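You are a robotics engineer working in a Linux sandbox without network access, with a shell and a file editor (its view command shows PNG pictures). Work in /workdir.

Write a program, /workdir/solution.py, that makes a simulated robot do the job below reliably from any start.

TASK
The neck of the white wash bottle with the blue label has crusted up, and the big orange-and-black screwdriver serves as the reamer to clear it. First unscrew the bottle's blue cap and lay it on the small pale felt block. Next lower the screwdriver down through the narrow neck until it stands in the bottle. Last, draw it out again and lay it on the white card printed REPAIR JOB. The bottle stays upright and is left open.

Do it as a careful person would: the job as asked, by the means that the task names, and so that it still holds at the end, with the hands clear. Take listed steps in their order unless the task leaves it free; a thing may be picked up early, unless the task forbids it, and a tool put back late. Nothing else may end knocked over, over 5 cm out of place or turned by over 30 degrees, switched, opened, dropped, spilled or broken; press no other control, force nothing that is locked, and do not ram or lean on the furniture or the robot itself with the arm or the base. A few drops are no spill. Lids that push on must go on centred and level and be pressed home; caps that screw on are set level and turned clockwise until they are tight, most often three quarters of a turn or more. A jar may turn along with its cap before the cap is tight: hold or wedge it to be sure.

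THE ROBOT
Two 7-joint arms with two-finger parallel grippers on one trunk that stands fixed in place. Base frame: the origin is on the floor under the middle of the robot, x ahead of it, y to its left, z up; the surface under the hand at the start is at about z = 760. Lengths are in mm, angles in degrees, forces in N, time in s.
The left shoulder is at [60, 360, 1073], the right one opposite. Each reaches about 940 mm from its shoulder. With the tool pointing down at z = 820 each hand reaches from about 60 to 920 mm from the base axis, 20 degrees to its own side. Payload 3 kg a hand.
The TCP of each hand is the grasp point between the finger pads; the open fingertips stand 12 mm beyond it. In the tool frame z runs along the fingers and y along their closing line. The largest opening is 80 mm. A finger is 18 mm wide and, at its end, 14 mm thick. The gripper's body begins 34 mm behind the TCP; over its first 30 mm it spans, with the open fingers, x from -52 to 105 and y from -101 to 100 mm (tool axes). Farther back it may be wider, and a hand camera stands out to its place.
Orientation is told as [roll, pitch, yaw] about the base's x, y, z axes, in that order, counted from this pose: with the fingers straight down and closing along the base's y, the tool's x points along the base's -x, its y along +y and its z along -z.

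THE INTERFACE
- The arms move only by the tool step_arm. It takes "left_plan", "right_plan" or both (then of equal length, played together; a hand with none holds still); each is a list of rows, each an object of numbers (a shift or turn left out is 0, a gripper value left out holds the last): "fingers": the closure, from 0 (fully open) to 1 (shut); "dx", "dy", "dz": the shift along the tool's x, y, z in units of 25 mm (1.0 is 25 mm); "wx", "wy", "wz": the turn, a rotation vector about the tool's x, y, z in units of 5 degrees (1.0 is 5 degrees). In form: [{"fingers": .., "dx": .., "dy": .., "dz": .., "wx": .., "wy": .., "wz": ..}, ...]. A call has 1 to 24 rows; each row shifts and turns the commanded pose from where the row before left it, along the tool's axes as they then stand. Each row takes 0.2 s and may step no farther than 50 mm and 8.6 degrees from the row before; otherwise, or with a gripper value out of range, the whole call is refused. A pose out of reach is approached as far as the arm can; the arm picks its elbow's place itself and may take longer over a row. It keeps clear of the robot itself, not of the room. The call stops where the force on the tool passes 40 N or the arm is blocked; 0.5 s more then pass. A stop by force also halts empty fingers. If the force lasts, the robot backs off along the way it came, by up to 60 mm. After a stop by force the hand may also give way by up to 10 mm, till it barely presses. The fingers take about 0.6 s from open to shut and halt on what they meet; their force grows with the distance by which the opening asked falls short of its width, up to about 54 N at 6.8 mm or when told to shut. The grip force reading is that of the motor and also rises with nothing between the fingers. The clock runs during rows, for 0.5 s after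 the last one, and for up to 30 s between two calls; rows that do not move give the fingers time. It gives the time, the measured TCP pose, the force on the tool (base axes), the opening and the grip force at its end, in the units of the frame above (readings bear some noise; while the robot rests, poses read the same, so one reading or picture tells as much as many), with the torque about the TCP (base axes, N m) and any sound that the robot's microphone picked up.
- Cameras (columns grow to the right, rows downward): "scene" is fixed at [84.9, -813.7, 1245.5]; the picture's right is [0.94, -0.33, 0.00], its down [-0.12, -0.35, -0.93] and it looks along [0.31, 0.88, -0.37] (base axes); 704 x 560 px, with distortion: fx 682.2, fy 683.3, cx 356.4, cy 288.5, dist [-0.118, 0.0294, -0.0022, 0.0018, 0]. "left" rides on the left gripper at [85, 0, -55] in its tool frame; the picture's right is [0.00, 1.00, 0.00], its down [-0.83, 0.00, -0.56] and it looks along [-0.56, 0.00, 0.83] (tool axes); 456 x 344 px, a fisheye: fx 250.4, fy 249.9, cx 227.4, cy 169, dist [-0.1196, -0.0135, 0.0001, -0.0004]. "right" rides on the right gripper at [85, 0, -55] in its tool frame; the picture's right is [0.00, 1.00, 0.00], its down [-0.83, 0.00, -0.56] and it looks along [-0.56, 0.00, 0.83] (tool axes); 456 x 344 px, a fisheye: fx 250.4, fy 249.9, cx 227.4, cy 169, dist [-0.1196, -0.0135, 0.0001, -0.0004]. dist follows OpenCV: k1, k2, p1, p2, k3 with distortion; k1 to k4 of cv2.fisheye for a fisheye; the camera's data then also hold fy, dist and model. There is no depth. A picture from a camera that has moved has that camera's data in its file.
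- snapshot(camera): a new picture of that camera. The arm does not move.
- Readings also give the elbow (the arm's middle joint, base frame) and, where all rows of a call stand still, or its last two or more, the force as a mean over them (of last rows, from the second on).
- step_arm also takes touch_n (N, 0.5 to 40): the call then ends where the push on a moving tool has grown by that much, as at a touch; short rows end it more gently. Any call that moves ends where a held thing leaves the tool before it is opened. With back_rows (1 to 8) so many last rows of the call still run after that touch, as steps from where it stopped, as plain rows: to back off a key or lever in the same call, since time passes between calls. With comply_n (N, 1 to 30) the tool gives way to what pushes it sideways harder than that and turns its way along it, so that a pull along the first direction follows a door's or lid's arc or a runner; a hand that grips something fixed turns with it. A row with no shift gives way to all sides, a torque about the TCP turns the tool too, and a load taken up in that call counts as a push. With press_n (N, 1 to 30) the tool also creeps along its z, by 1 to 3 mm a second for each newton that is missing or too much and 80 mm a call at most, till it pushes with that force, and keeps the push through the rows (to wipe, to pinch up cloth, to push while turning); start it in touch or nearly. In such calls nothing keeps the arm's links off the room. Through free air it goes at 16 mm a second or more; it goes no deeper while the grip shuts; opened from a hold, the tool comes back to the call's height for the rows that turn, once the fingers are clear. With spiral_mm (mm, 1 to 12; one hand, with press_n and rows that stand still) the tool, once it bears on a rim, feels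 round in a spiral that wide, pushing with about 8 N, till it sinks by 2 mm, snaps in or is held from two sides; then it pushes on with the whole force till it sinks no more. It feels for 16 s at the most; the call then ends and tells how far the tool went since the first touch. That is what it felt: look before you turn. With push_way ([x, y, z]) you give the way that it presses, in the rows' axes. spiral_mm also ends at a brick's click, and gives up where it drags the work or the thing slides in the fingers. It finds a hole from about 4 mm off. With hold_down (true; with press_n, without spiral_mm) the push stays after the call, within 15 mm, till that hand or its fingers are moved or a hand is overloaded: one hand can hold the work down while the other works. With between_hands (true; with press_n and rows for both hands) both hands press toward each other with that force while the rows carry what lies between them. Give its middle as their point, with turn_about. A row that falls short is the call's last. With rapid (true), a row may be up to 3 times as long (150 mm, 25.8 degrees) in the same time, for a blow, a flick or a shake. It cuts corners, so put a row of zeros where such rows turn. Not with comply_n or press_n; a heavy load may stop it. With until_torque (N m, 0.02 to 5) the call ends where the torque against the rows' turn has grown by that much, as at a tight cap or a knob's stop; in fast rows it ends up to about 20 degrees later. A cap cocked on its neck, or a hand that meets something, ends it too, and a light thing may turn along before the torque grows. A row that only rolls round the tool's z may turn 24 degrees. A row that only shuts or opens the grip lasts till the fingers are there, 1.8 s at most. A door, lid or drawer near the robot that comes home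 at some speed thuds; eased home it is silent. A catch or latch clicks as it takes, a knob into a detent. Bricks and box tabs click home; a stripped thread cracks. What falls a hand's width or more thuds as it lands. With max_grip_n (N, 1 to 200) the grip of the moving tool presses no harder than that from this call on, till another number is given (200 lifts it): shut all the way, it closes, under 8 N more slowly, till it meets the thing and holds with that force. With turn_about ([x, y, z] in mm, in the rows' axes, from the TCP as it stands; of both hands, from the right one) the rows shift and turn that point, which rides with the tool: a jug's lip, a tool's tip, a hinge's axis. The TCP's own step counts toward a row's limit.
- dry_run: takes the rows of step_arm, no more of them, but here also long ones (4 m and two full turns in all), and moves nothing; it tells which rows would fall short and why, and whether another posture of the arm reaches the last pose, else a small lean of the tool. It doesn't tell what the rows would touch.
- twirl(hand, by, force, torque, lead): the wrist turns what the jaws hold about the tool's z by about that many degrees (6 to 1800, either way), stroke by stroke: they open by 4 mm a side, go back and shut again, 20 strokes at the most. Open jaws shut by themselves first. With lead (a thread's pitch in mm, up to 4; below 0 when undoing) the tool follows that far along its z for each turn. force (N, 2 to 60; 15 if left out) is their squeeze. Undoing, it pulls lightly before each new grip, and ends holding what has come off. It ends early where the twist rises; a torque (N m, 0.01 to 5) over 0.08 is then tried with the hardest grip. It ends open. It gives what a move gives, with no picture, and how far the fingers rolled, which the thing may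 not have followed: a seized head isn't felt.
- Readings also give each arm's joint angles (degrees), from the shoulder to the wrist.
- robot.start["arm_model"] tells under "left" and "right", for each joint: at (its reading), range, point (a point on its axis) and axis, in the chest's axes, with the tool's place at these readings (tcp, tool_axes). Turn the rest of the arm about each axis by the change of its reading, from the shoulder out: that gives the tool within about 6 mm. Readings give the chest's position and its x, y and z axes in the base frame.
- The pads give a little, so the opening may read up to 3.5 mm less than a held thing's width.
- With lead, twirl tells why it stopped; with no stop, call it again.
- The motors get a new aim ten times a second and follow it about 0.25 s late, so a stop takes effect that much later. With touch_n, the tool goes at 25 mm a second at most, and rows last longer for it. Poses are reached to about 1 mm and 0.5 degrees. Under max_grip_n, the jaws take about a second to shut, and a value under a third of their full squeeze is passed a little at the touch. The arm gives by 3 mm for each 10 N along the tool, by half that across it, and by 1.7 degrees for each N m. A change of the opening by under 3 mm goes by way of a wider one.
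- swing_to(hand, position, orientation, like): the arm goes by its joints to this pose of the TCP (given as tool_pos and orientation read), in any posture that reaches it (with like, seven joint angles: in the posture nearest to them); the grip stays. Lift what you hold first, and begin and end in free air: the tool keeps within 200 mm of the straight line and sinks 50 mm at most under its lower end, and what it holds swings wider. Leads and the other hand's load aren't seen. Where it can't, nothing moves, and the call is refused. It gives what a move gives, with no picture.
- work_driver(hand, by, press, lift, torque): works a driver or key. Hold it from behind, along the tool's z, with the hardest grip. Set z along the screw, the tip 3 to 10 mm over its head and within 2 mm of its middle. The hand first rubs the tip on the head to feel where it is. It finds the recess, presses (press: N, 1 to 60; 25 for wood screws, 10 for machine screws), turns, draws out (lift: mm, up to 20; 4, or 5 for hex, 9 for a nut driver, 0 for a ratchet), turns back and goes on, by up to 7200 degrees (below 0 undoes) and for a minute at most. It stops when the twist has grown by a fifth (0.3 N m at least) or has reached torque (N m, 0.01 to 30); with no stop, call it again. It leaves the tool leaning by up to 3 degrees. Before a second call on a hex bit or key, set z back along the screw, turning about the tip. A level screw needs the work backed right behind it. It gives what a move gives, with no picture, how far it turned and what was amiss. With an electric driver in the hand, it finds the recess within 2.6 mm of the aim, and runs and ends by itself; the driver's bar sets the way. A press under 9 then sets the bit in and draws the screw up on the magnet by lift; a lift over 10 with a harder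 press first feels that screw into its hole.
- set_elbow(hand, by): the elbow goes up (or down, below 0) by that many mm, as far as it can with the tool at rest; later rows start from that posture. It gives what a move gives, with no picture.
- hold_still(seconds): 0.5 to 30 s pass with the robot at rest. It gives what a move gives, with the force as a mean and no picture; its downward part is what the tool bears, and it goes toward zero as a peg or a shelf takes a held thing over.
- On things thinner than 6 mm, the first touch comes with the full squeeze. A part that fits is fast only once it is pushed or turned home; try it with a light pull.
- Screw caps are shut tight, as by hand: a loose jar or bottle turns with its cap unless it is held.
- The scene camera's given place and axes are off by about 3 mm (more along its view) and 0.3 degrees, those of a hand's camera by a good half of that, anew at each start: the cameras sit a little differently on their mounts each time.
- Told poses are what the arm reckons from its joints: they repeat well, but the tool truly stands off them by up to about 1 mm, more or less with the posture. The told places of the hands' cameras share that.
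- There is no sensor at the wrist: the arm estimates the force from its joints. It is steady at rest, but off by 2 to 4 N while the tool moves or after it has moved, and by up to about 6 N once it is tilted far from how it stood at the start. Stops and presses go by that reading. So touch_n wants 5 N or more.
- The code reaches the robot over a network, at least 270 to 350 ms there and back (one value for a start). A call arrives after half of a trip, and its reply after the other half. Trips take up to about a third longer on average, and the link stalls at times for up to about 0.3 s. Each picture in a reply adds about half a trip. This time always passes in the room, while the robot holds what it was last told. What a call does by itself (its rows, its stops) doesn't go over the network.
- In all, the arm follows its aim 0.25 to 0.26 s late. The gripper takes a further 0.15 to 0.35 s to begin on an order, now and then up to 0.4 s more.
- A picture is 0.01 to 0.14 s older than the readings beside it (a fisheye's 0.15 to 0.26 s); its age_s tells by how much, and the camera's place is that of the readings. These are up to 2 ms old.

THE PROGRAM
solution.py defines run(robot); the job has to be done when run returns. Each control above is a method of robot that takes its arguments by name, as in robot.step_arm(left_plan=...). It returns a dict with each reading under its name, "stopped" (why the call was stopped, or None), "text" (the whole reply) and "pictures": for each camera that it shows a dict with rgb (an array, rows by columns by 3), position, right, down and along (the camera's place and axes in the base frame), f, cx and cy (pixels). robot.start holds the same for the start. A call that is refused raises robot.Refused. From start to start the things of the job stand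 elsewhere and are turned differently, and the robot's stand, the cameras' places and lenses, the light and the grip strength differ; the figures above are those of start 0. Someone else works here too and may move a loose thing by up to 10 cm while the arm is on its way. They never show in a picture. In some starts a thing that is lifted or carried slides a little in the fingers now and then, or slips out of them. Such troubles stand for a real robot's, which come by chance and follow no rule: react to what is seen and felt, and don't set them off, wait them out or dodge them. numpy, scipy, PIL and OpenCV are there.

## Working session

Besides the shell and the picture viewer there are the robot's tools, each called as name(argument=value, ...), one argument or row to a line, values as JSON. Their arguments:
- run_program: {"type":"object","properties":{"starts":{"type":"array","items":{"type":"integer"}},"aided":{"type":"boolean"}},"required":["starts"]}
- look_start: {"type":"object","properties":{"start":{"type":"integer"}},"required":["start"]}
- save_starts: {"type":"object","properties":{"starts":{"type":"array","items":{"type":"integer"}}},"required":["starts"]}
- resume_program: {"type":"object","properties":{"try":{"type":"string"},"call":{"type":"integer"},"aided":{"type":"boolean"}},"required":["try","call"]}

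Start 0 reads:
t: 0.0
left_tool_pos: [408.8, 35.8, 1051.2]
left_orientation: [0.0, 0.1, 0.1]
left_wrist_force: [0.0, 0.0, 0.0]
left_torque: [0.0, 0.0, 0.0]
left_gripper_width: 80.1
left_finger_force: 0.1
left_joint angles: [34.7, -10.9, 7.9, 133.9, 1.8, 57.0, 41.6]
left_elbow: [70.2, 339.2, 1399.1]
right_tool_pos: [430.7, -305.7, 1147.7]
right_orientation: [0.0, 0.0, 0.1]
right_wrist_force: [0.0, 0.0, 0.0]
right_torque: [0.0, 0.0, 0.0]
right_gripper_width: 80.1
right_finger_force: 0.1
right_joint angles: [2.4, -33.6, 4.9, 139.6, 2.8, 74.0, 5.6]
right_elbow: [-46.1, -357.0, 1382.1]
chest position: [-0.0, -0.1, 1073.0]
chest axes: [[1.0, 0.0004, 0.0], [-0.0004, 1.0, 0.0], [0.0, 0.0, 1.0]]
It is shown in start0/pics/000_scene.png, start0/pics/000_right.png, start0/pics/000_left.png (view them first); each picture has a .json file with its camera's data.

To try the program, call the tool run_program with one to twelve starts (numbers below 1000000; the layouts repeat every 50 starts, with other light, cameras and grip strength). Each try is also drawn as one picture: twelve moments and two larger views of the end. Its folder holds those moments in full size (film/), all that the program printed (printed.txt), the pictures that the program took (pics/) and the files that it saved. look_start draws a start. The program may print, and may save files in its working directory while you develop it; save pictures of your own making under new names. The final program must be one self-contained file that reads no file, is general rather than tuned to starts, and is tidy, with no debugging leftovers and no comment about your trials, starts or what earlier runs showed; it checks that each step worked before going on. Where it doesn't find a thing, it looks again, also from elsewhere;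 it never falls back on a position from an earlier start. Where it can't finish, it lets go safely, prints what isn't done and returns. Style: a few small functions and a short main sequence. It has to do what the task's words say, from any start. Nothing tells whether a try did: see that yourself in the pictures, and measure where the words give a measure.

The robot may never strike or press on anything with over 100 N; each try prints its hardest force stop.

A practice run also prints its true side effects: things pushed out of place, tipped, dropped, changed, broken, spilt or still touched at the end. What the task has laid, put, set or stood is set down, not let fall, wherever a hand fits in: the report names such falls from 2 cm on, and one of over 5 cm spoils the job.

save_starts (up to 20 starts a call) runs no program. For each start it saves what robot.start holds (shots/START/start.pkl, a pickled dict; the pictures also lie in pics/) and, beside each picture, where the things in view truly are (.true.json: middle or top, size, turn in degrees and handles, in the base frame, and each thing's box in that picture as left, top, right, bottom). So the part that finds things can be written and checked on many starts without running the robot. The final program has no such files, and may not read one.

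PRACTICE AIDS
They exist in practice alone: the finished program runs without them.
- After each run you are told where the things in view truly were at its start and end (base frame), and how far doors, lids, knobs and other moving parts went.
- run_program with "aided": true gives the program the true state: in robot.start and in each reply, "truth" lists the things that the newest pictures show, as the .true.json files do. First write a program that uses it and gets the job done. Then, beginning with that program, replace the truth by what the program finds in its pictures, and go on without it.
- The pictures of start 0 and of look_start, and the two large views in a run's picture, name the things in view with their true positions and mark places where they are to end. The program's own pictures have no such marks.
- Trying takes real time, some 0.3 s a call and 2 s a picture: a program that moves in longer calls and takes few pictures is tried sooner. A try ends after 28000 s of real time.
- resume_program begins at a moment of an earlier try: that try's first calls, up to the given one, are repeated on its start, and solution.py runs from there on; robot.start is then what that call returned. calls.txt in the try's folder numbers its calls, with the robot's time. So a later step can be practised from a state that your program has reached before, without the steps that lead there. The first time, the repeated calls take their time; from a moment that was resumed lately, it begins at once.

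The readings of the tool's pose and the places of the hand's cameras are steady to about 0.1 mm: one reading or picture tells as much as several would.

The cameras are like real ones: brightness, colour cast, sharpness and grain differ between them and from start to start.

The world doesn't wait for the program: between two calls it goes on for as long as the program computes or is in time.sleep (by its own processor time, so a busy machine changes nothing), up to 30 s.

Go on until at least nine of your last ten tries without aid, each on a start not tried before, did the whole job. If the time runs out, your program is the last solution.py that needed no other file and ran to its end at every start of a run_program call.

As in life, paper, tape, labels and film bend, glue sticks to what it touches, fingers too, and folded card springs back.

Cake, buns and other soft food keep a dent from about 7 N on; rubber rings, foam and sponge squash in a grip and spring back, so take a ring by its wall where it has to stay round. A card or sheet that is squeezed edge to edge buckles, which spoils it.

```bash
cd /workdir; ls -laR . | head -50; cat start0/pics/*.json; nproc; free -g; python3 -c "import cv2, numpy, scipy; print(cv2.__version__, numpy.__version__, scipy.__version__)"
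```

```text
.:
total 16
drwxr-xr-x  4 agent agent 4096 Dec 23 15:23 .
drwxr-xr-x 22 root  root  4096 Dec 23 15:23 ..
drwxr-xr-x  2 agent agent 4096 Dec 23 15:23 pics
drwxr-xr-x  3 agent agent 4096 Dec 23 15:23 start0

./pics:
total 8
drwxr-xr-x 2 agent agent 4096 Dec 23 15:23 .
drwxr-xr-x 4 agent agent 4096 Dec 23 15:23 ..

./start0:
total 12
drwxr-xr-x 3 agent agent 4096 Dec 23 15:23 .
drwxr-xr-x 4 agent agent 4096 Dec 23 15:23 ..
drwxr-xr-x 2 agent agent 4096 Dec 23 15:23 pics

./start0/pics:
total 1140
drwxr-xr-x 2 agent agent   4096 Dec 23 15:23 .
drwxr-xr-x 3 agent agent   4096 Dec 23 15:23 ..
-rw-r--r-- 1 agent agent    270 Jan  1  1970 000_left.json
-rw-r--r-- 1 agent agent 256866 Jan  1  1970 000_left.png
-rw-r--r-- 1 agent agent    272 Jan  1  1970 000_right.json
-rw-r--r-- 1 agent agent 263267 Jan  1  1970 000_right.png
-rw-r--r-- 1 agent agent    273 Jan  1  1970 000_scene.json
-rw-r--r-- 1 agent agent 618545 Jan  1  1970 000_scene.png
{"position": [323.7, 35.8, 1105.7], "right": [-0.0025, 1.0, 0.0012], "down": [0.8275, 0.0014, 0.5615], "along": [0.5615, 0.0024, -0.8275], "f": 250.4, "cx": 227.4, "cy": 169.0, "fy": 249.9, "dist": [-0.1196, -0.0135, 0.0001, -0.0004], "model": "fisheye", "age_s": 0.173}{"position": [344.7, -306.3, 1202.3], "right": [-0.0021, 1.0, 0.0011], "down": [0.8267, 0.0011, 0.5627], "along": [0.5627, 0.0022, -0.8267], "f": 250.4, "cx": 227.4, "cy": 169.0, "fy": 249.9, "dist": [-0.1196, -0.0135, 0.0001, -0.0004], "model": "fisheye", "age_s": 0.179}{"position": [84.9, -813.7, 1245.5], "right": [0.9445, -0.3284, 0.0], "down": [-0.1215, -0.3496, -0.929], "along": [0.3051, 0.8775, -0.3701], "f": 682.2, "cx": 356.4, "cy": 288.5, "fy": 683.3, "dist": [-0.118, 0.0294, -0.0022, 0.0018, 0], "model": "radial", "age_s": 0.037}2
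               total        used        free      shared  buff/cache   available
Mem:               3           0           3           0           0           3
Swap:              0           0           0
4.12.0 2.3.5 1.16.1
```

View /workdir/start0/pics/000_scene.png

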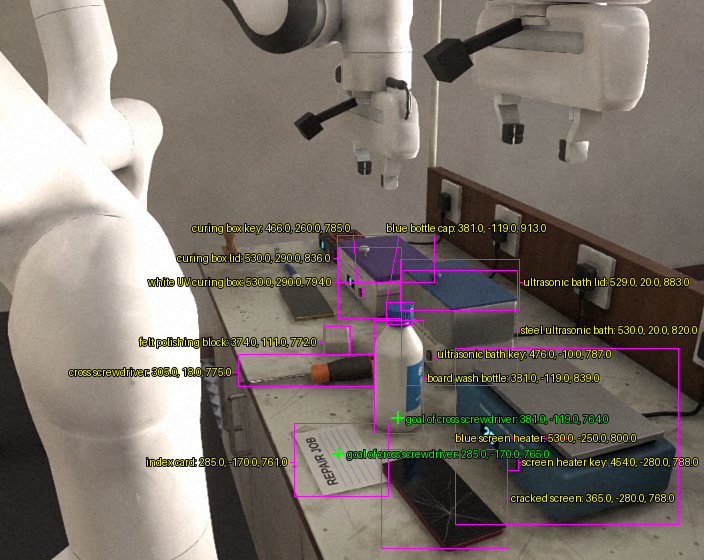

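View /workdir/start0/pics/000_left.png

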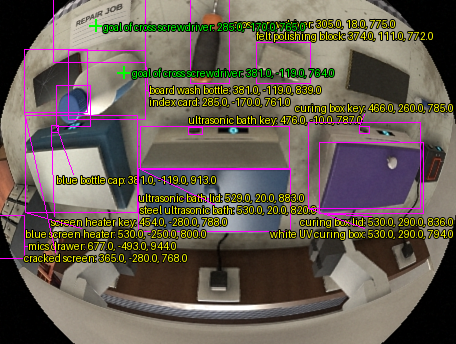

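View /workdir/start0/pics/000_right.png

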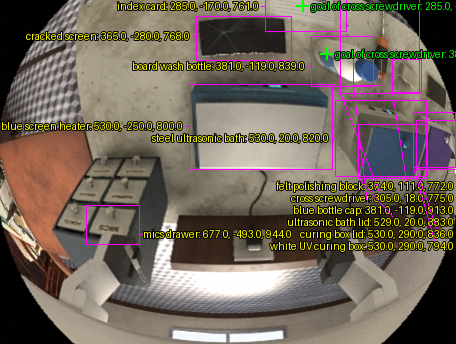

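save_starts(
  starts=[0,1,2,3,4,5,6,7,8,9,10,11,12,13,14,15,16,17,18,19],
)

```text
shots/0: start.pkl, pics/000_scene.true.json, pics/000_right.true.json, pics/000_left.true.json
shots/1: start.pkl, pics/000_scene.true.json, pics/000_right.true.json, pics/000_left.true.json
shots/2: start.pkl, pics/000_scene.true.json, pics/000_right.true.json, pics/000_left.true.json
shots/3: start.pkl, pics/000_scene.true.json, pics/000_right.true.json, pics/000_left.true.json
shots/4: start.pkl, pics/000_scene.true.json, pics/000_right.true.json, pics/000_left.true.json
shots/5: start.pkl, pics/000_scene.true.json, pics/000_right.true.json, pics/000_left.true.json
shots/6: start.pkl, pics/000_scene.true.json, pics/000_right.true.json, pics/000_left.true.json
shots/7: start.pkl, pics/000_scene.true.json, pics/000_right.true.json, pics/000_left.true.json
shots/8: start.pkl, pics/000_scene.true.json, pics/000_right.true.json, pics/000_left.true.json
shots/9: start.pkl, pics/000_scene.true.json, pics/000_right.true.json, pics/000_left.true.json
shots/10: start.pkl, pics/000_scene.true.json, pics/000_right.true.json, pics/000_left.true.json
shots/11: start.pkl, pics/000_scene.true.json, pics/000_right.true.json, pics/000_left.true.json
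shots/12: start.pkl, pics/000_scene.true.json, pics/000_right.true.json, pics/000_left.true.json
shots/13: start.pkl, pics/000_scene.true.json, pics/000_right.true.json, pics/000_left.true.json
shots/14: start.pkl, pics/000_scene.true.json, pics/000_right.true.json, pics/000_left.true.json
shots/15: start.pkl, pics/000_scene.true.json, pics/000_right.true.json, pics/000_left.true.json
shots/16: start.pkl, pics/000_scene.true.json, pics/000_right.true.json, pics/000_left.true.json
shots/17: start.pkl, pics/000_scene.true.json, pics/000_right.true.json, pics/000_left.true.json
shots/18: start.pkl, pics/000_scene.true.json, pics/000_right.true.json, pics/000_left.true.json
shots/19: start.pkl, pics/000_scene.true.json, pics/000_right.true.json, pics/000_left.true.json
```

look_start(
  start=1,
)

```text
t: 0.0
left_tool_pos: [480.5, 302.8, 1062.7]
left_orientation: [0.0, -0.1, 0.2]
left_wrist_force: [0.0, 0.0, 0.0]
left_torque: [0.0, 0.0, 0.0]
left_gripper_width: 80.0
left_finger_force: 0.0
left_joint angles: [3.3, -20.8, 4.2, 142.0, 1.7, 58.8, 6.6]
left_elbow: [24.1, 356.1, 1397.8]
right_tool_pos: [552.8, -198.7, 1077.3]
right_orientation: [0.0, 0.0, 0.0]
right_wrist_force: [0.0, 0.0, 0.0]
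right_torque: [0.0, 0.0, 0.0]
right_gripper_width: 80.0
right_finger_force: 0.0
right_joint angles: [12.7, -5.2, 5.3, 123.7, 0.5, 61.5, 17.7]
right_elbow: [110.0, -341.1, 1395.0]
chest position: [-0.1, 0.1, 1073.0]
chest axes: [[1.0, 0.0004, 0.0], [-0.0004, 1.0, 0.0], [0.0, 0.0, 1.0]]
pictures: runs/002_start1/pics/000_scene.png, runs/002_start1/pics/000_right.png, runs/002_start1/pics/000_left.png
```

```bash
cd /workdir; ls shots/0 shots/0/pics; cat shots/0/pics/000_scene.true.json; echo; python3 -c "
import pickle
d=pickle.load(open('shots/0/start.pkl','rb'))
for k,v in d.items():
    if k=='pictures':
        for c,p in v.items(): print(c,{a:(b if a!='rgb' else b.shape) for a,b in p.items()})
    else: print(k,v)
"
```

```text
shots/0:
pics
start.pkl

shots/0/pics:
000_left.json
000_left.png
000_left.true.json
000_right.json
000_right.png
000_right.true.json
000_scene.json
000_scene.png
000_scene.true.json
{"time_s": 0.0, "things": [{"name": "board wash bottle", "centre": [381.0, -119.0, 839.0], "size": [60.0, 60.0, 158.0], "yaw": 82.0, "tilt": 0, "foot_top_z": [760.0, 918.0], "box": [374, 320, 423, 433]}, {"name": "felt polishing block", "centre": [374.0, 111.0, 772.0], "size": [60.0, 40.0, 25.0], "yaw": 75.0, "tilt": 0, "foot_top_z": [760.0, 785.0], "box": [323, 326, 350, 355]}, {"name": "cross screwdriver", "centre": [305.0, 18.0, 775.0], "size": [204.0, 34.0, 31.0], "yaw": 171.0, "tilt": 0, "foot_top_z": [760.0, 791.0], "handles": [[361.0, 9.0, 775.0]], "box": [238, 354, 374, 386]}, {"name": "wash bottle", "top": [381.0, -119.0, 764.0], "size": [40.0, 40.0], "yaw": 82.0}, {"name": "index card", "centre": [285.0, -170.0, 761.0], "size": [127.0, 76.0, 2.0], "yaw": 90.0, "tilt": 0, "foot_top_z": [760.0, 762.0], "box": [294, 423, 388, 496]}, {"name": "blue bottle cap",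 "centre": [381.0, -119.0, 913.0], "size": [32.0, 32.0, 16.0], "yaw": 82.0, "tilt": 0, "foot_top_z": [905.0, 921.0], "box": [386, 302, 413, 324]}, {"name": "ultrasonic bath lid", "centre": [529.0, 20.0, 883.0], "handles": [[495.0, 20.0, 899.0]], "moves": "turns", "axis": [0.0, 1.0, 0.0], "pivot": [584.0, 20.0, 882.0], "now": -0.0, "shut_open": [0.0, 105.0], "box": [400, 259, 519, 310]}, {"name": "ultrasonic bath key", "centre": [476.0, -10.0, 787.0], "handles": [[474.0, -10.0, 787.0]], "moves": "slides", "axis": [1.0, 0.0, 0.0], "now": -0.0, "shut_open": [0.0, 2.0], "box": [425, 349, 433, 361]}, {"name": "steel ultrasonic bath", "centre": [530.0, 20.0, 820.0], "size": [175.0, 105.0, 120.0], "yaw": 90.0, "tilt": 0, "foot_top_z": [760.0, 880.0], "box": [401, 270, 517, 385]}, {"name": "curing box key", "centre": [466.0, 260.0, 785.0], "handles": [[464.0, 260.0, 785.0]], "moves": "slides", "axis": [1.0, 0.0, 0.0], "now": -0.0, "shut_open": [0.0, 2.0], "box": [357, 287, 362, 297]}, {"name": "curing box lid", "centre": [530.0, 290.0, 836.0], "handles": [[485.0, 290.0, 856.0]], "moves": "turns", "axis": [0.0, 1.0, 0.0], "pivot": [594.0, 290.0, 841.0], "now": -0.0, "shut_open": [0.0, 105.0], "box": [337, 235, 434, 282]}, {"name": "screen heater key", "centre": [454.0, -280.0, 788.0], "handles": [[452.0, -280.0, 788.0]], "moves": "slides", "axis": [1.0, 0.0, 0.0], "now": -0.0, "shut_open": [0.0, 2.0], "box": [507, 454, 518, 470]}, {"name": "blue screen heater", "centre": [530.0, -250.0, 800.0], "size": [230.0, 150.0, 81.0], "yaw": 90.0, "tilt": 0, "foot_top_z": [760.0, 841.0], "box": [455, 348, 678, 524]}, {"name": "mics drawer", "centre": [677.0, -493.0, 944.0], "handles": [[602.0, -493.0, 944.0]], "moves": "slides", "axis": [-1.0, 0.0, 0.0], "now": 0.0, "shut_open": [0.0, 95.0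]}, {"name": "white UV curing box", "centre": [530.0, 290.0, 794.0], "size": [210.0, 125.0, 69.0], "yaw": 90.0, "tilt": 0, "foot_top_z": [760.0, 829.0], "box": [338, 247, 401, 318]}, {"name": "cracked screen", "centre": [365.0, -280.0, 768.0], "size": [148.0, 70.0, 2.0], "yaw": 94.0, "tilt": 0, "foot_top_z": [767.0, 769.0], "box": [381, 449, 507, 548]}]}
stopped None
text t: 0.0
left_tool_pos: [408.8, 35.8, 1051.2]
left_orientation: [0.0, 0.1, 0.1]
left_wrist_force: [0.0, 0.0, 0.0]
left_torque: [0.0, 0.0, 0.0]
left_gripper_width: 80.1
left_finger_force: 0.1
left_joint angles: [34.7, -10.9, 7.9, 133.9, 1.8, 57.0, 41.6]
left_elbow: [70.2, 339.2, 1399.1]
right_tool_pos: [430.7, -305.7, 1147.7]
right_orientation: [0.0, 0.0, 0.1]
right_wrist_force: [0.0, 0.0, 0.0]
right_torque: [0.0, 0.0, 0.0]
right_gripper_width: 80.1
right_finger_force: 0.1
right_joint angles: [2.4, -33.6, 4.9, 139.6, 2.8, 74.0, 5.6]
right_elbow: [-46.1, -357.0, 1382.1]
chest position: [-0.0, -0.1, 1073.0]
chest axes: [[1.0, 0.0004, 0.0], [-0.0004, 1.0, 0.0], [0.0, 0.0, 1.0]]
t 0.0
left_tool_pos [408.8, 35.8, 1051.2]
left_orientation [0.0, 0.1, 0.1]
left_wrist_force [0.0, 0.0, 0.0]
left_torque [0.0, 0.0, 0.0]
left_gripper_width 80.1
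left_finger_force 0.1
left_joint angles [34.7, -10.9, 7.9, 133.9, 1.8, 57.0, 41.6]
left_elbow [70.2, 339.2, 1399.1]
right_tool_pos [430.7, -305.7, 1147.7]
right_orientation [0.0, 0.0, 0.1]
right_wrist_force [0.0, 0.0, 0.0]
right_torque [0.0, 0.0, 0.0]
right_gripper_width 80.1
right_finger_force 0.1
right_joint angles [2.4, -33.6, 4.9, 139.6, 2.8, 74.0, 5.6]
right_elbow [-46.1, -357.0, 1382.1]
chest position [-0.0, -0.1, 1073.0]
chest axes [[1.0, 0.0004, 0.0], [-0.0004, 1.0, 0.0], [0.0, 0.0, 1.0]]
scene {'position': array([  84.9, -813.7, 1245.5]), 'right': array([ 0.9445, -0.3284,  0.    ]), 'down': array([-0.1215, -0.3496, -0.929 ]), 'along': array([ 0.3051,  0.8775, -0.3701]), 'f': 682.2, 'cx': 356.4, 'cy': 288.5, 'fy': 683.3, 'dist': array([-0.118 ,  0.0294, -0.0022,  0.0018,  0.    ]), 'model': 'radial', 'age_s': 0.037, 'rgb': (560, 704, 3)}
right {'position': array([ 344.7, -306.3, 1202.3]), 'right': array([-0.0021,  1.    ,  0.0011]), 'down': array([0.8267, 0.0011, 0.5627]), 'along': array([ 0.5627,  0.0022, -0.8267]), 'f': 250.4, 'cx': 227.4, 'cy': 169.0, 'fy': 249.9, 'dist': array([-1.196e-01, -1.350e-02,  1.000e-04, -4.000e-04]), 'model': 'fisheye', 'age_s': 0.179, 'rgb': (344, 456, 3)}
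left {'position': array([ 323.7,   35.8, 1105.7]), 'right': array([-0.0025,  1.    ,  0.0012]), 'down': array([0.8275, 0.0014, 0.5615]), 'along': array([ 0.5615,  0.0024, -0.8275]), 'f': 250.4, 'cx': 227.4, 'cy': 169.0, 'fy': 249.9, 'dist': array([-1.196e-01, -1.350e-02,  1.000e-04, -4.000e-04]), 'model': 'fisheye', 'age_s': 0.173, 'rgb': (344, 456, 3)}
arm_model {'left': {'at': [34.75, -10.91, 7.9, 133.88, 1.79, 57.01, 41.58], 'range': [[-164.0, 164.0], [-99.0, 99.0], [-164.0, 164.0], [6.0, 174.0], [-164.0, 164.0], [-33.0, 179.0], [-209.0, 119.0]], 'point': [[60.0, 360.0, 0.0], [60.0, 360.0, 0.0], [10.9, 394.1, 310.3], [70.3, 339.0, 325.8], [343.2, 93.9, 185.4], [343.2, 93.9, 185.4], [409.0, 35.6, 78.2]], 'axis': [[0.0, 0.0, -1.0], [0.57, 0.8217, 0.0], [0.1555, -0.1078, -0.9819], [0.6755, 0.7369, 0.026], [-0.6273, 0.5557, 0.5456], [0.663, 0.7486, -0.0002], [0.0012, -0.0008, 1.0]], 'slides': [False, False, False, False, False, False, False], 'tcp': [408.8, 35.7, -21.8], 'tool_axes': [[-1.0, -0.0008, 0.0012], [-0.0008, 1.0, 0.0008], [-0.0012, 0.0008, -1.0]]}, 'right': {'at': [2.36, -33.61, 4.87, 139.55, 2.84, 73.95, 5.6], 'range': [[-164.0, 164.0], [-99.0, 99.0], [-164.0, 164.0], [6.0, 174.0], [-164.0, 164.0], [-33.0, 179.0], [-209.0, 119.0]], 'point': [[60.0, -360.0, 0.0], [60.0, -360.0, 0.0], [-114.8, -367.2, 263.2], [-46.6, -357.4, 308.7], [342.9, -314.8, 281.9], [342.9, -314.8, 281.9], [430.5, -306.1, 174.9]], 'axis': [[0.0, 0.0, 1.0], [-0.0411, 0.9992, 0.0], [-0.553, -0.0227, 0.8329], [-0.1116, 0.9926, -0.047], [0.9565, 0.0945, -0.2761], [-0.0981, 0.9952, 0.0006], [0.0003, 0.0006, -1.0]], 'slides': [False, False, False, False, False, False, False], 'tcp': [430.5, -306.1, 74.9], 'tool_axes': [[-1.0, -0.0006, -0.0003], [-0.0006, 1.0, 0.0006], [0.0003, 0.0006, -1.0]]}}
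```

save_starts(
  starts=[20,21,22,23,24,25,26,27,28,29,30,31,32,33,34],
)

```text
shots/20: start.pkl, pics/000_scene.true.json, pics/000_right.true.json, pics/000_left.true.json
shots/21: start.pkl, pics/000_scene.true.json, pics/000_right.true.json, pics/000_left.true.json
shots/22: start.pkl, pics/000_scene.true.json, pics/000_right.true.json, pics/000_left.true.json
shots/23: start.pkl, pics/000_scene.true.json, pics/000_right.true.json, pics/000_left.true.json
shots/24: start.pkl, pics/000_scene.true.json, pics/000_right.true.json, pics/000_left.true.json
shots/25: start.pkl, pics/000_scene.true.json, pics/000_right.true.json, pics/000_left.true.json
shots/26: start.pkl, pics/000_scene.true.json, pics/000_right.true.json, pics/000_left.true.json
shots/27: start.pkl, pics/000_scene.true.json, pics/000_right.true.json, pics/000_left.true.json
shots/28: start.pkl, pics/000_scene.true.json, pics/000_right.true.json, pics/000_left.true.json
shots/29: start.pkl, pics/000_scene.true.json, pics/000_right.true.json, pics/000_left.true.json
shots/30: start.pkl, pics/000_scene.true.json, pics/000_right.true.json, pics/000_left.true.json
shots/31: start.pkl, pics/000_scene.true.json, pics/000_right.true.json, pics/000_left.true.json
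shots/32: start.pkl, pics/000_scene.true.json, pics/000_right.true.json, pics/000_left.true.json
shots/33: start.pkl, pics/000_scene.true.json, pics/000_right.true.json, pics/000_left.true.json
shots/34: start.pkl, pics/000_scene.true.json, pics/000_right.true.json, pics/000_left.true.json
```

```bash
cd /workdir; mkdir -p dev; cat > dev/summ.py <<'E'
import json,glob,pickle,sys
import numpy as np
from PIL import Image
def truth(s):
    T={}
    for c in ['scene','left','right']:
        for t in json.load(open(f'/workdir/shots/{s}/pics/000_{c}.true.json'))['things']:
            T.setdefault(t['name'],t)
    return T
if __name__=='__main__':
  for s in range(35):
    T=truth(s)
    d=pickle.load(open(f'shots/{s}/start.pkl','rb'))
    o=f'{s:2d} '
    for n in ['board wash bottle','blue bottle cap','felt polishing block','cross screwdriver','index card']:
        t=T.get(n)
        o+= f"| {n.split()[-1][:5]} {[int(x) for x in t['centre']]} {[int(x) for x in t['size']]} {t['yaw']:.0f} " if t else '| none '
    print(o)
    print('    ', d['left_tool_pos'],d['right_tool_pos'],d['pictures']['scene']['position'],d['chest position'], T['cross screwdriver'].get('handles'))
E
python3 dev/summ.py
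```

```text
 0 | bottl [381, -119, 839] [60, 60, 158] 82 | cap [381, -119, 913] [32, 32, 16] 82 | block [374, 111, 772] [60, 40, 25] 75 | screw [305, 18, 775] [204, 34, 31] 171 | card [285, -170, 761] [127, 76, 2] 90 
     [408.8, 35.8, 1051.2] [430.7, -305.7, 1147.7] [  84.9 -813.7 1245.5] [-0.0, -0.1, 1073.0] [[361.0, 9.0, 775.0]]
 1 | bottl [394, 60, 839] [60, 60, 158] -179 | cap [394, 60, 913] [32, 32, 16] -179 | block [372, 166, 772] [60, 40, 25] -103 | screw [470, 100, 775] [204, 34, 31] 90 | card [438, -102, 761] [127, 76, 2] -106 
     [480.5, 302.8, 1062.7] [552.8, -198.7, 1077.3] [ 895.7 1473.1 1206.7] [-0.1, 0.1, 1073.0] [[470.0, 44.0, 775.0]]
 2 | bottl [327, 142, 839] [60, 60, 158] 144 | cap [327, 142, 913] [32, 32, 16] 144 | block [329, 328, 772] [60, 40, 25] 22 | screw [420, 200, 775] [204, 34, 31] 90 | card [331, -3, 761] [127, 76, 2] -82 
     [414.5, 345.2, 1143.9] [405.5, -61.3, 1104.0] [1041.3 -592.8 1317.1] [-0.1, 0.1, 1073.0] [[420.0, 144.0, 775.0]]
 3 | bottl [348, 156, 839] [60, 60, 158] -127 | cap [348, 156, 913] [32, 32, 16] -127 | block [307, 338, 772] [60, 40, 25] -7 | screw [420, 150, 775] [204, 34, 31] 90 | card [313, -41, 761] [127, 76, 2] 96 
     [413.1, 413.4, 1061.3] [607.3, -103.9, 1143.5] [ 724.2 -575.  1225.4] [0.0, -0.0, 1073.1] [[420.0, 94.0, 775.0]]
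 4 | bottl [398, 76, 839] [60, 60, 158] 103 | cap [398, 76, 913] [32, 32, 16] 103 | block [376, -16, 772] [60, 40, 25] 135 | screw [470, 150, 775] [204, 34, 31] 90 | card [385, -120, 761] [127, 76, 2] 90 
     [570.3, 254.7, 1068.9] [571.2, -174.8, 1070.3] [ 387.8 -707.4 1183. ] [-0.1, 0.0, 1073.3] [[470.0, 94.0, 775.0]]
 5 | bottl [342, 82, 839] [60, 60, 158] -71 | none | block [297, 260, 772] [60, 40, 25] 153 | screw [434, 183, 775] [204, 34, 31] -95 | card [335, -70, 761] [127, 76, 2] 90 
     [514.4, 409.8, 1101.7] [556.2, -162.1, 1088.9] [  79.5  895.3 1180.7] [0.1, -0.0, 1072.8] [[438.0, 239.0, 775.0]]
 6 | bottl [733, 25, 839] [60, 60, 158] 41 | cap [733, 25, 913] [32, 32, 16] 41 | block [615, 235, 772] [60, 40, 25] -140 | screw [720, 250, 775] [204, 34, 31] 90 | card [604, -241, 761] [127, 76, 2] -84 
     [597.9, 333.3, 1067.6] [647.4, -200.0, 1109.4] [  -24.  -1003.5  1158.3] [0.2, -0.0, 1072.9] [[720.0, 194.0, 775.0]]
 7 | bottl [387, 1, 839] [60, 60, 158] -102 | cap [387, 1, 913] [32, 32, 16] -102 | block [401, 125, 772] [60, 40, 25] 154 | screw [470, 150, 775] [204, 34, 31] 90 | card [385, -120, 761] [127, 76, 2] 90 
     [546.4, 199.3, 1110.3] [564.1, -265.7, 1117.4] [ 169.2  721.2 1293.3] [0.0, -0.0, 1073.2] [[470.0, 94.0, 775.0]]
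 8 | bottl [466, -20, 839] [60, 60, 158] 69 | cap [466, -20, 913] [32, 32, 16] 68 | block [345, 365, 772] [60, 40, 25] 77 | screw [454, 210, 775] [204, 34, 31] -21 | card [385, -70, 761] [127, 76, 2] 90 
     [496.6, 233.4, 1082.2] [528.8, -153.4, 1150.7] [ 622.6 1245.6 1196.7] [0.0, -0.1, 1072.9] [[401.0, 230.0, 775.0]]
 9 | bottl [398, 203, 839] [60, 60, 158] 136 | cap [398, 203, 913] [32, 32, 16] 136 | block [376, 384, 772] [60, 40, 25] -122 | screw [470, 150, 775] [204, 34, 31] 90 | card [461, -60, 761] [127, 76, 2] -176 
     [382.9, 397.8, 1112.7] [408.2, -40.6, 1091.5] [ 690.4  846.2 1156.1] [-0.0, 0.0, 1073.0] [[470.0, 94.0, 775.0]]
10 | bottl [385, -131, 839] [60, 60, 158] -27 | cap [385, -131, 913] [32, 32, 16] -27 | block [300, 325, 772] [60, 40, 25] -5 | screw [392, 43, 775] [204, 34, 31] 114 | card [320, -369, 761] [127, 76, 2] 89 
     [605.1, 25.2, 1121.7] [420.6, -446.0, 1120.8] [   49.1 -1243.3  1142.7] [-0.1, 0.0, 1072.8] [[415.0, -8.0, 775.0]]
11 | bottl [389, -4, 839] [60, 60, 158] -90 | none | block [305, 335, 772] [60, 40, 25] -116 | screw [420, 150, 775] [204, 34, 31] 90 | card [335, -120, 761] [127, 76, 2] 90 
     [563.5, 262.6, 1073.6] [590.6, -279.9, 1139.7] [ 853.3 1574.6 1296. ] [0.1, -0.0, 1073.2] [[420.0, 94.0, 775.0]]
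12 | bottl [432, -26, 839] [60, 60, 158] 0 | none | block [384, 260, 772] [60, 40, 25] -114 | screw [470, 150, 775] [204, 34, 31] 90 | card [370, -178, 761] [127, 76, 2] 92 
     [587.5, 235.8, 1112.0] [563.6, -340.6, 1052.7] [  82.1 -777.5 1217.2] [0.1, -0.1, 1072.9] [[470.0, 94.0, 775.0]]
13 | bottl [436, -87, 839] [60, 60, 158] -104 | cap [436, -87, 913] [32, 32, 16] -104 | block [326, 261, 772] [60, 40, 25] -27 | screw [357, 160, 775] [204, 34, 31] -163 | card [335, -170, 761] [127, 76, 2] 90 
     [667.3, 159.4, 1073.8] [505.3, -346.7, 1140.7] [ 369.3 1529.4 1272.3] [-0.1, 0.1, 1072.9] [[411.0, 177.0, 775.0]]
14 | bottl [365, 2, 839] [60, 60, 158] 51 | cap [365, 2, 913] [32, 32, 16] 51 | block [367, 164, 772] [60, 40, 25] -51 | screw [470, 150, 775] [204, 34, 31] 90 | card [385, -120, 761] [127, 76, 2] 90 
     [471.6, 204.0, 1104.0] [586.0, -254.5, 1081.0] [ 161.3 -753.5 1213.6] [0.2, 0.0, 1073.2] [[470.0, 94.0, 775.0]]
15 | bottl [373, 63, 839] [60, 60, 158] 107 | cap [373, 63, 913] [32, 32, 16] 107 | block [370, 260, 772] [60, 40, 25] 105 | screw [470, 200, 775] [204, 34, 31] 90 | card [439, -34, 761] [127, 76, 2] 2 
     [483.6, 369.1, 1097.9] [673.4, -107.9, 1125.8] [ 844.8 -558.7 1177.5] [0.0, -0.1, 1072.7] [[470.0, 144.0, 775.0]]
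16 | bottl [309, 96, 839] [60, 60, 158] -2 | cap [309, 96, 913] [32, 32, 16] -2 | block [289, 333, 772] [60, 40, 25] 71 | screw [370, 150, 775] [204, 34, 31] 90 | card [295, -102, 761] [127, 76, 2] 0 
     [568.9, 377.9, 1094.9] [407.5, -50.9, 1064.5] [ 253.7  878.  1305.3] [-0.1, 0.0, 1072.9] [[370.0, 94.0, 775.0]]
17 | bottl [346, -58, 839] [60, 60, 158] 86 | cap [346, -58, 913] [32, 32, 16] 86 | block [339, 25, 772] [60, 40, 25] -165 | screw [420, 100, 775] [204, 34, 31] 90 | card [303, -200, 761] [127, 76, 2] -99 
     [574.0, 94.8, 1100.3] [481.0, -238.4, 1115.7] [ 777.4  527.1 1217.8] [-0.0, 0.0, 1073.2] [[420.0, 44.0, 775.0]]
18 | bottl [322, 165, 839] [60, 60, 158] -65 | cap [322, 165, 913] [32, 32, 16] -65 | block [318, 276, 772] [60, 40, 25] -112 | screw [431, 90, 775] [204, 34, 31] -78 | card [321, -13, 761] [127, 76, 2] -76 
     [435.7, 387.5, 1070.9] [408.6, -38.6, 1070.4] [ 796.5 -362.9 1221.6] [-0.2, -0.2, 1072.8] [[419.0, 145.0, 775.0]]
19 | bottl [412, 22, 839] [60, 60, 158] -22 | cap [412, 22, 913] [32, 32, 16] -22 | block [317, 187, 772] [60, 40, 25] 28 | screw [369, 106, 775] [204, 34, 31] 2 | card [300, -134, 761] [127, 76, 2] -88 
     [550.1, 229.4, 1134.5] [511.6, -148.9, 1144.9] [ 184.1 -761.2 1202.6] [0.0, 0.0, 1073.0] [[313.0, 104.0, 775.0]]
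20 | bottl [376, 23, 839] [60, 60, 158] -139 | cap [376, 23, 913] [32, 32, 16] -139 | block [275, 56, 772] [60, 40, 25] 142 | screw [360, 139, 775] [204, 34, 31] 8 | card [285, -70, 761] [127, 76, 2] 90 
     [569.8, 327.1, 1074.6] [563.6, -157.5, 1103.0] [ 624.2 1605.3 1260.1] [0.1, -0.1, 1072.9] [[304.0, 131.0, 775.0]]
21 | bottl [421, -8, 839] [60, 60, 158] 146 | cap [421, -8, 913] [32, 32, 16] 146 | block [403, 139, 772] [60, 40, 25] 108 | screw [470, 150, 775] [204, 34, 31] 90 | card [385, -120, 761] [127, 76, 2] 90 
     [535.9, 183.9, 1074.5] [607.3, -296.3, 1053.2] [ -18.4 1482.6 1204.3] [-0.1, 0.3, 1072.9] [[470.0, 94.0, 775.0]]
22 | bottl [467, -89, 839] [60, 60, 158] 78 | cap [467, -89, 913] [32, 32, 16] 78 | block [379, 58, 772] [60, 40, 25] -48 | screw [470, 100, 775] [204, 34, 31] 90 | card [385, -170, 761] [127, 76, 2] 90 
     [674.6, 172.4, 1139.9] [535.8, -315.4, 1054.1] [ 144.3 -789.8 1292.3] [0.0, -0.1, 1073.0] [[470.0, 44.0, 775.0]]
23 | bottl [415, -5, 839] [60, 60, 158] -34 | cap [415, -5, 913] [32, 32, 16] -34 | block [380, 259, 772] [60, 40, 25] 70 | screw [393, 81, 775] [204, 34, 31] 8 | card [385, -120, 761] [127, 76, 2] 90 
     [558.6, 244.2, 1100.5] [575.3, -249.5, 1120.9] [ -146.  -1954.8  1393.4] [0.1, 0.1, 1072.8] [[337.0, 74.0, 775.0]]
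24 | bottl [387, -61, 839] [60, 60, 158] -36 | cap [387, -61, 913] [32, 32, 16] -36 | block [327, 363, 772] [60, 40, 25] 171 | screw [365, 128, 775] [204, 34, 31] -150 | card [335, -170, 761] [127, 76, 2] 90 
     [628.6, 240.0, 1094.2] [515.8, -281.8, 1091.5] [ 112.7 1206.3 1138.2] [-0.2, 0.1, 1073.1] [[414.0, 157.0, 775.0]]
25 | bottl [390, 83, 839] [60, 60, 158] 31 | cap [390, 83, 913] [32, 32, 16] 31 | block [352, 248, 772] [60, 40, 25] -105 | screw [493, 131, 775] [204, 34, 31] -88 | card [383, -46, 761] [127, 76, 2] 33 
     [529.1, 325.6, 1109.3] [622.0, -153.0, 1131.8] [    3.3 -1929.   1314.1] [-0.2, 0.2, 1073.1] [[491.0, 188.0, 775.0]]
26 | bottl [493, -88, 839] [60, 60, 158] 42 | cap [493, -88, 913] [32, 32, 16] 42 | block [345, 156, 772] [60, 40, 25] 46 | screw [493, 137, 775] [204, 34, 31] 84 | card [378, 23, 761] [127, 76, 2] 77 
     [518.8, 163.8, 1061.7] [519.5, -230.7, 1089.3] [  237.8 -1049.3  1349.5] [0.2, -0.1, 1073.0] [[487.0, 81.0, 775.0]]
27 | bottl [435, -121, 839] [60, 60, 158] -3 | cap [435, -121, 913] [32, 32, 16] -3 | block [409, 141, 772] [60, 40, 25] -30 | screw [363, 32, 775] [204, 34, 31] 166 | card [335, -170, 761] [127, 76, 2] 90 
     [668.1, 45.9, 1050.3] [421.4, -346.1, 1062.1] [ 554.7  645.6 1169. ] [-0.1, -0.0, 1073.1] [[418.0, 18.0, 775.0]]
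28 | bottl [295, 17, 839] [60, 60, 158] -119 | none | block [244, 395, 772] [60, 40, 25] 6 | screw [322, 123, 775] [204, 34, 31] 20 | card [285, -120, 761] [127, 76, 2] 90 
     [608.9, 271.9, 1120.7] [573.2, -285.4, 1107.0] [  591.1 -1543.   1240.1] [-0.0, 0.0, 1073.1] [[269.0, 104.0, 775.0]]
29 | bottl [318, -49, 839] [60, 60, 158] 4 | cap [318, -49, 913] [32, 32, 16] 4 | block [323, 94, 772] [60, 40, 25] 81 | screw [420, 150, 775] [204, 34, 31] 90 | card [310, -272, 761] [127, 76, 2] 87 
     [333.3, 46.8, 1150.6] [512.1, -293.5, 1118.9] [ 811.   526.7 1239.1] [-0.0, 0.0, 1072.9] [[420.0, 94.0, 775.0]]
30 | bottl [338, 64, 839] [60, 60, 158] 138 | cap [338, 64, 913] [32, 32, 16] 138 | block [322, 325, 772] [60, 40, 25] -58 | screw [420, 150, 775] [204, 34, 31] 90 | card [415, -57, 761] [127, 76, 2] 169 
     [532.5, 318.2, 1120.0] [405.5, -66.4, 1111.4] [ 744.4 -524.7 1153.1] [-0.1, -0.1, 1072.9] [[420.0, 94.0, 775.0]]
31 | bottl [265, 94, 839] [60, 60, 158] 37 | none | block [240, -19, 772] [60, 40, 25] -104 | screw [374, 63, 775] [204, 34, 31] 102 | card [285, -120, 761] [127, 76, 2] 90 
     [527.1, 323.7, 1096.9] [525.8, -117.9, 1067.7] [ 417.4 -681.6 1294.8] [-0.2, -0.1, 1073.0] [[386.0, 8.0, 775.0]]
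32 | bottl [298, 136, 839] [60, 60, 158] -8 | cap [298, 136, 913] [32, 32, 16] -9 | block [306, 431, 772] [60, 40, 25] -104 | screw [416, 133, 775] [204, 34, 31] -111 | card [320, -130, 761] [127, 76, 2] 87 
     [497.9, 318.9, 1049.2] [408.2, -43.2, 1057.0] [ 533.   902.6 1178.3] [0.1, 0.0, 1073.0] [[436.0, 186.0, 775.0]]
33 | bottl [347, -46, 839] [60, 60, 158] 158 | none | block [355, 136, 772] [60, 40, 25] -94 | screw [470, 200, 775] [204, 34, 31] 90 | card [359, -160, 761] [127, 76, 2] -80 
     [594.5, 278.8, 1090.5] [594.9, -286.3, 1058.1] [ 231.  -758.1 1306.7] [-0.1, -0.1, 1072.9] [[470.0, 144.0, 775.0]]
34 | bottl [365, -5, 839] [60, 60, 158] 176 | cap [365, -5, 913] [32, 32, 16] 176 | block [381, 416, 772] [60, 40, 25] -15 | screw [437, 104, 775] [204, 34, 31] -173 | card [385, -120, 761] [127, 76, 2] 90 
     [630.3, 261.0, 1100.3] [493.9, -204.8, 1094.6] [1171.6 1453.2 1195.6] [0.0, 0.2, 1073.0] [[493.0, 111.0, 775.0]]
```

```bash
cd /workdir; python3 -c "
import pickle,numpy as np
from PIL import Image
for k in range(2):
  ims=[pickle.load(open(f'shots/{s}/start.pkl','rb'))['pictures']['scene']['rgb'] for s in range(k*6,k*6+6)]
  Image.fromarray(np.vstack([np.hstack(ims[:3]),np.hstack(ims[3:])])).save(f'dev/m{k}.png')
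"
```

```text
(no output)
```

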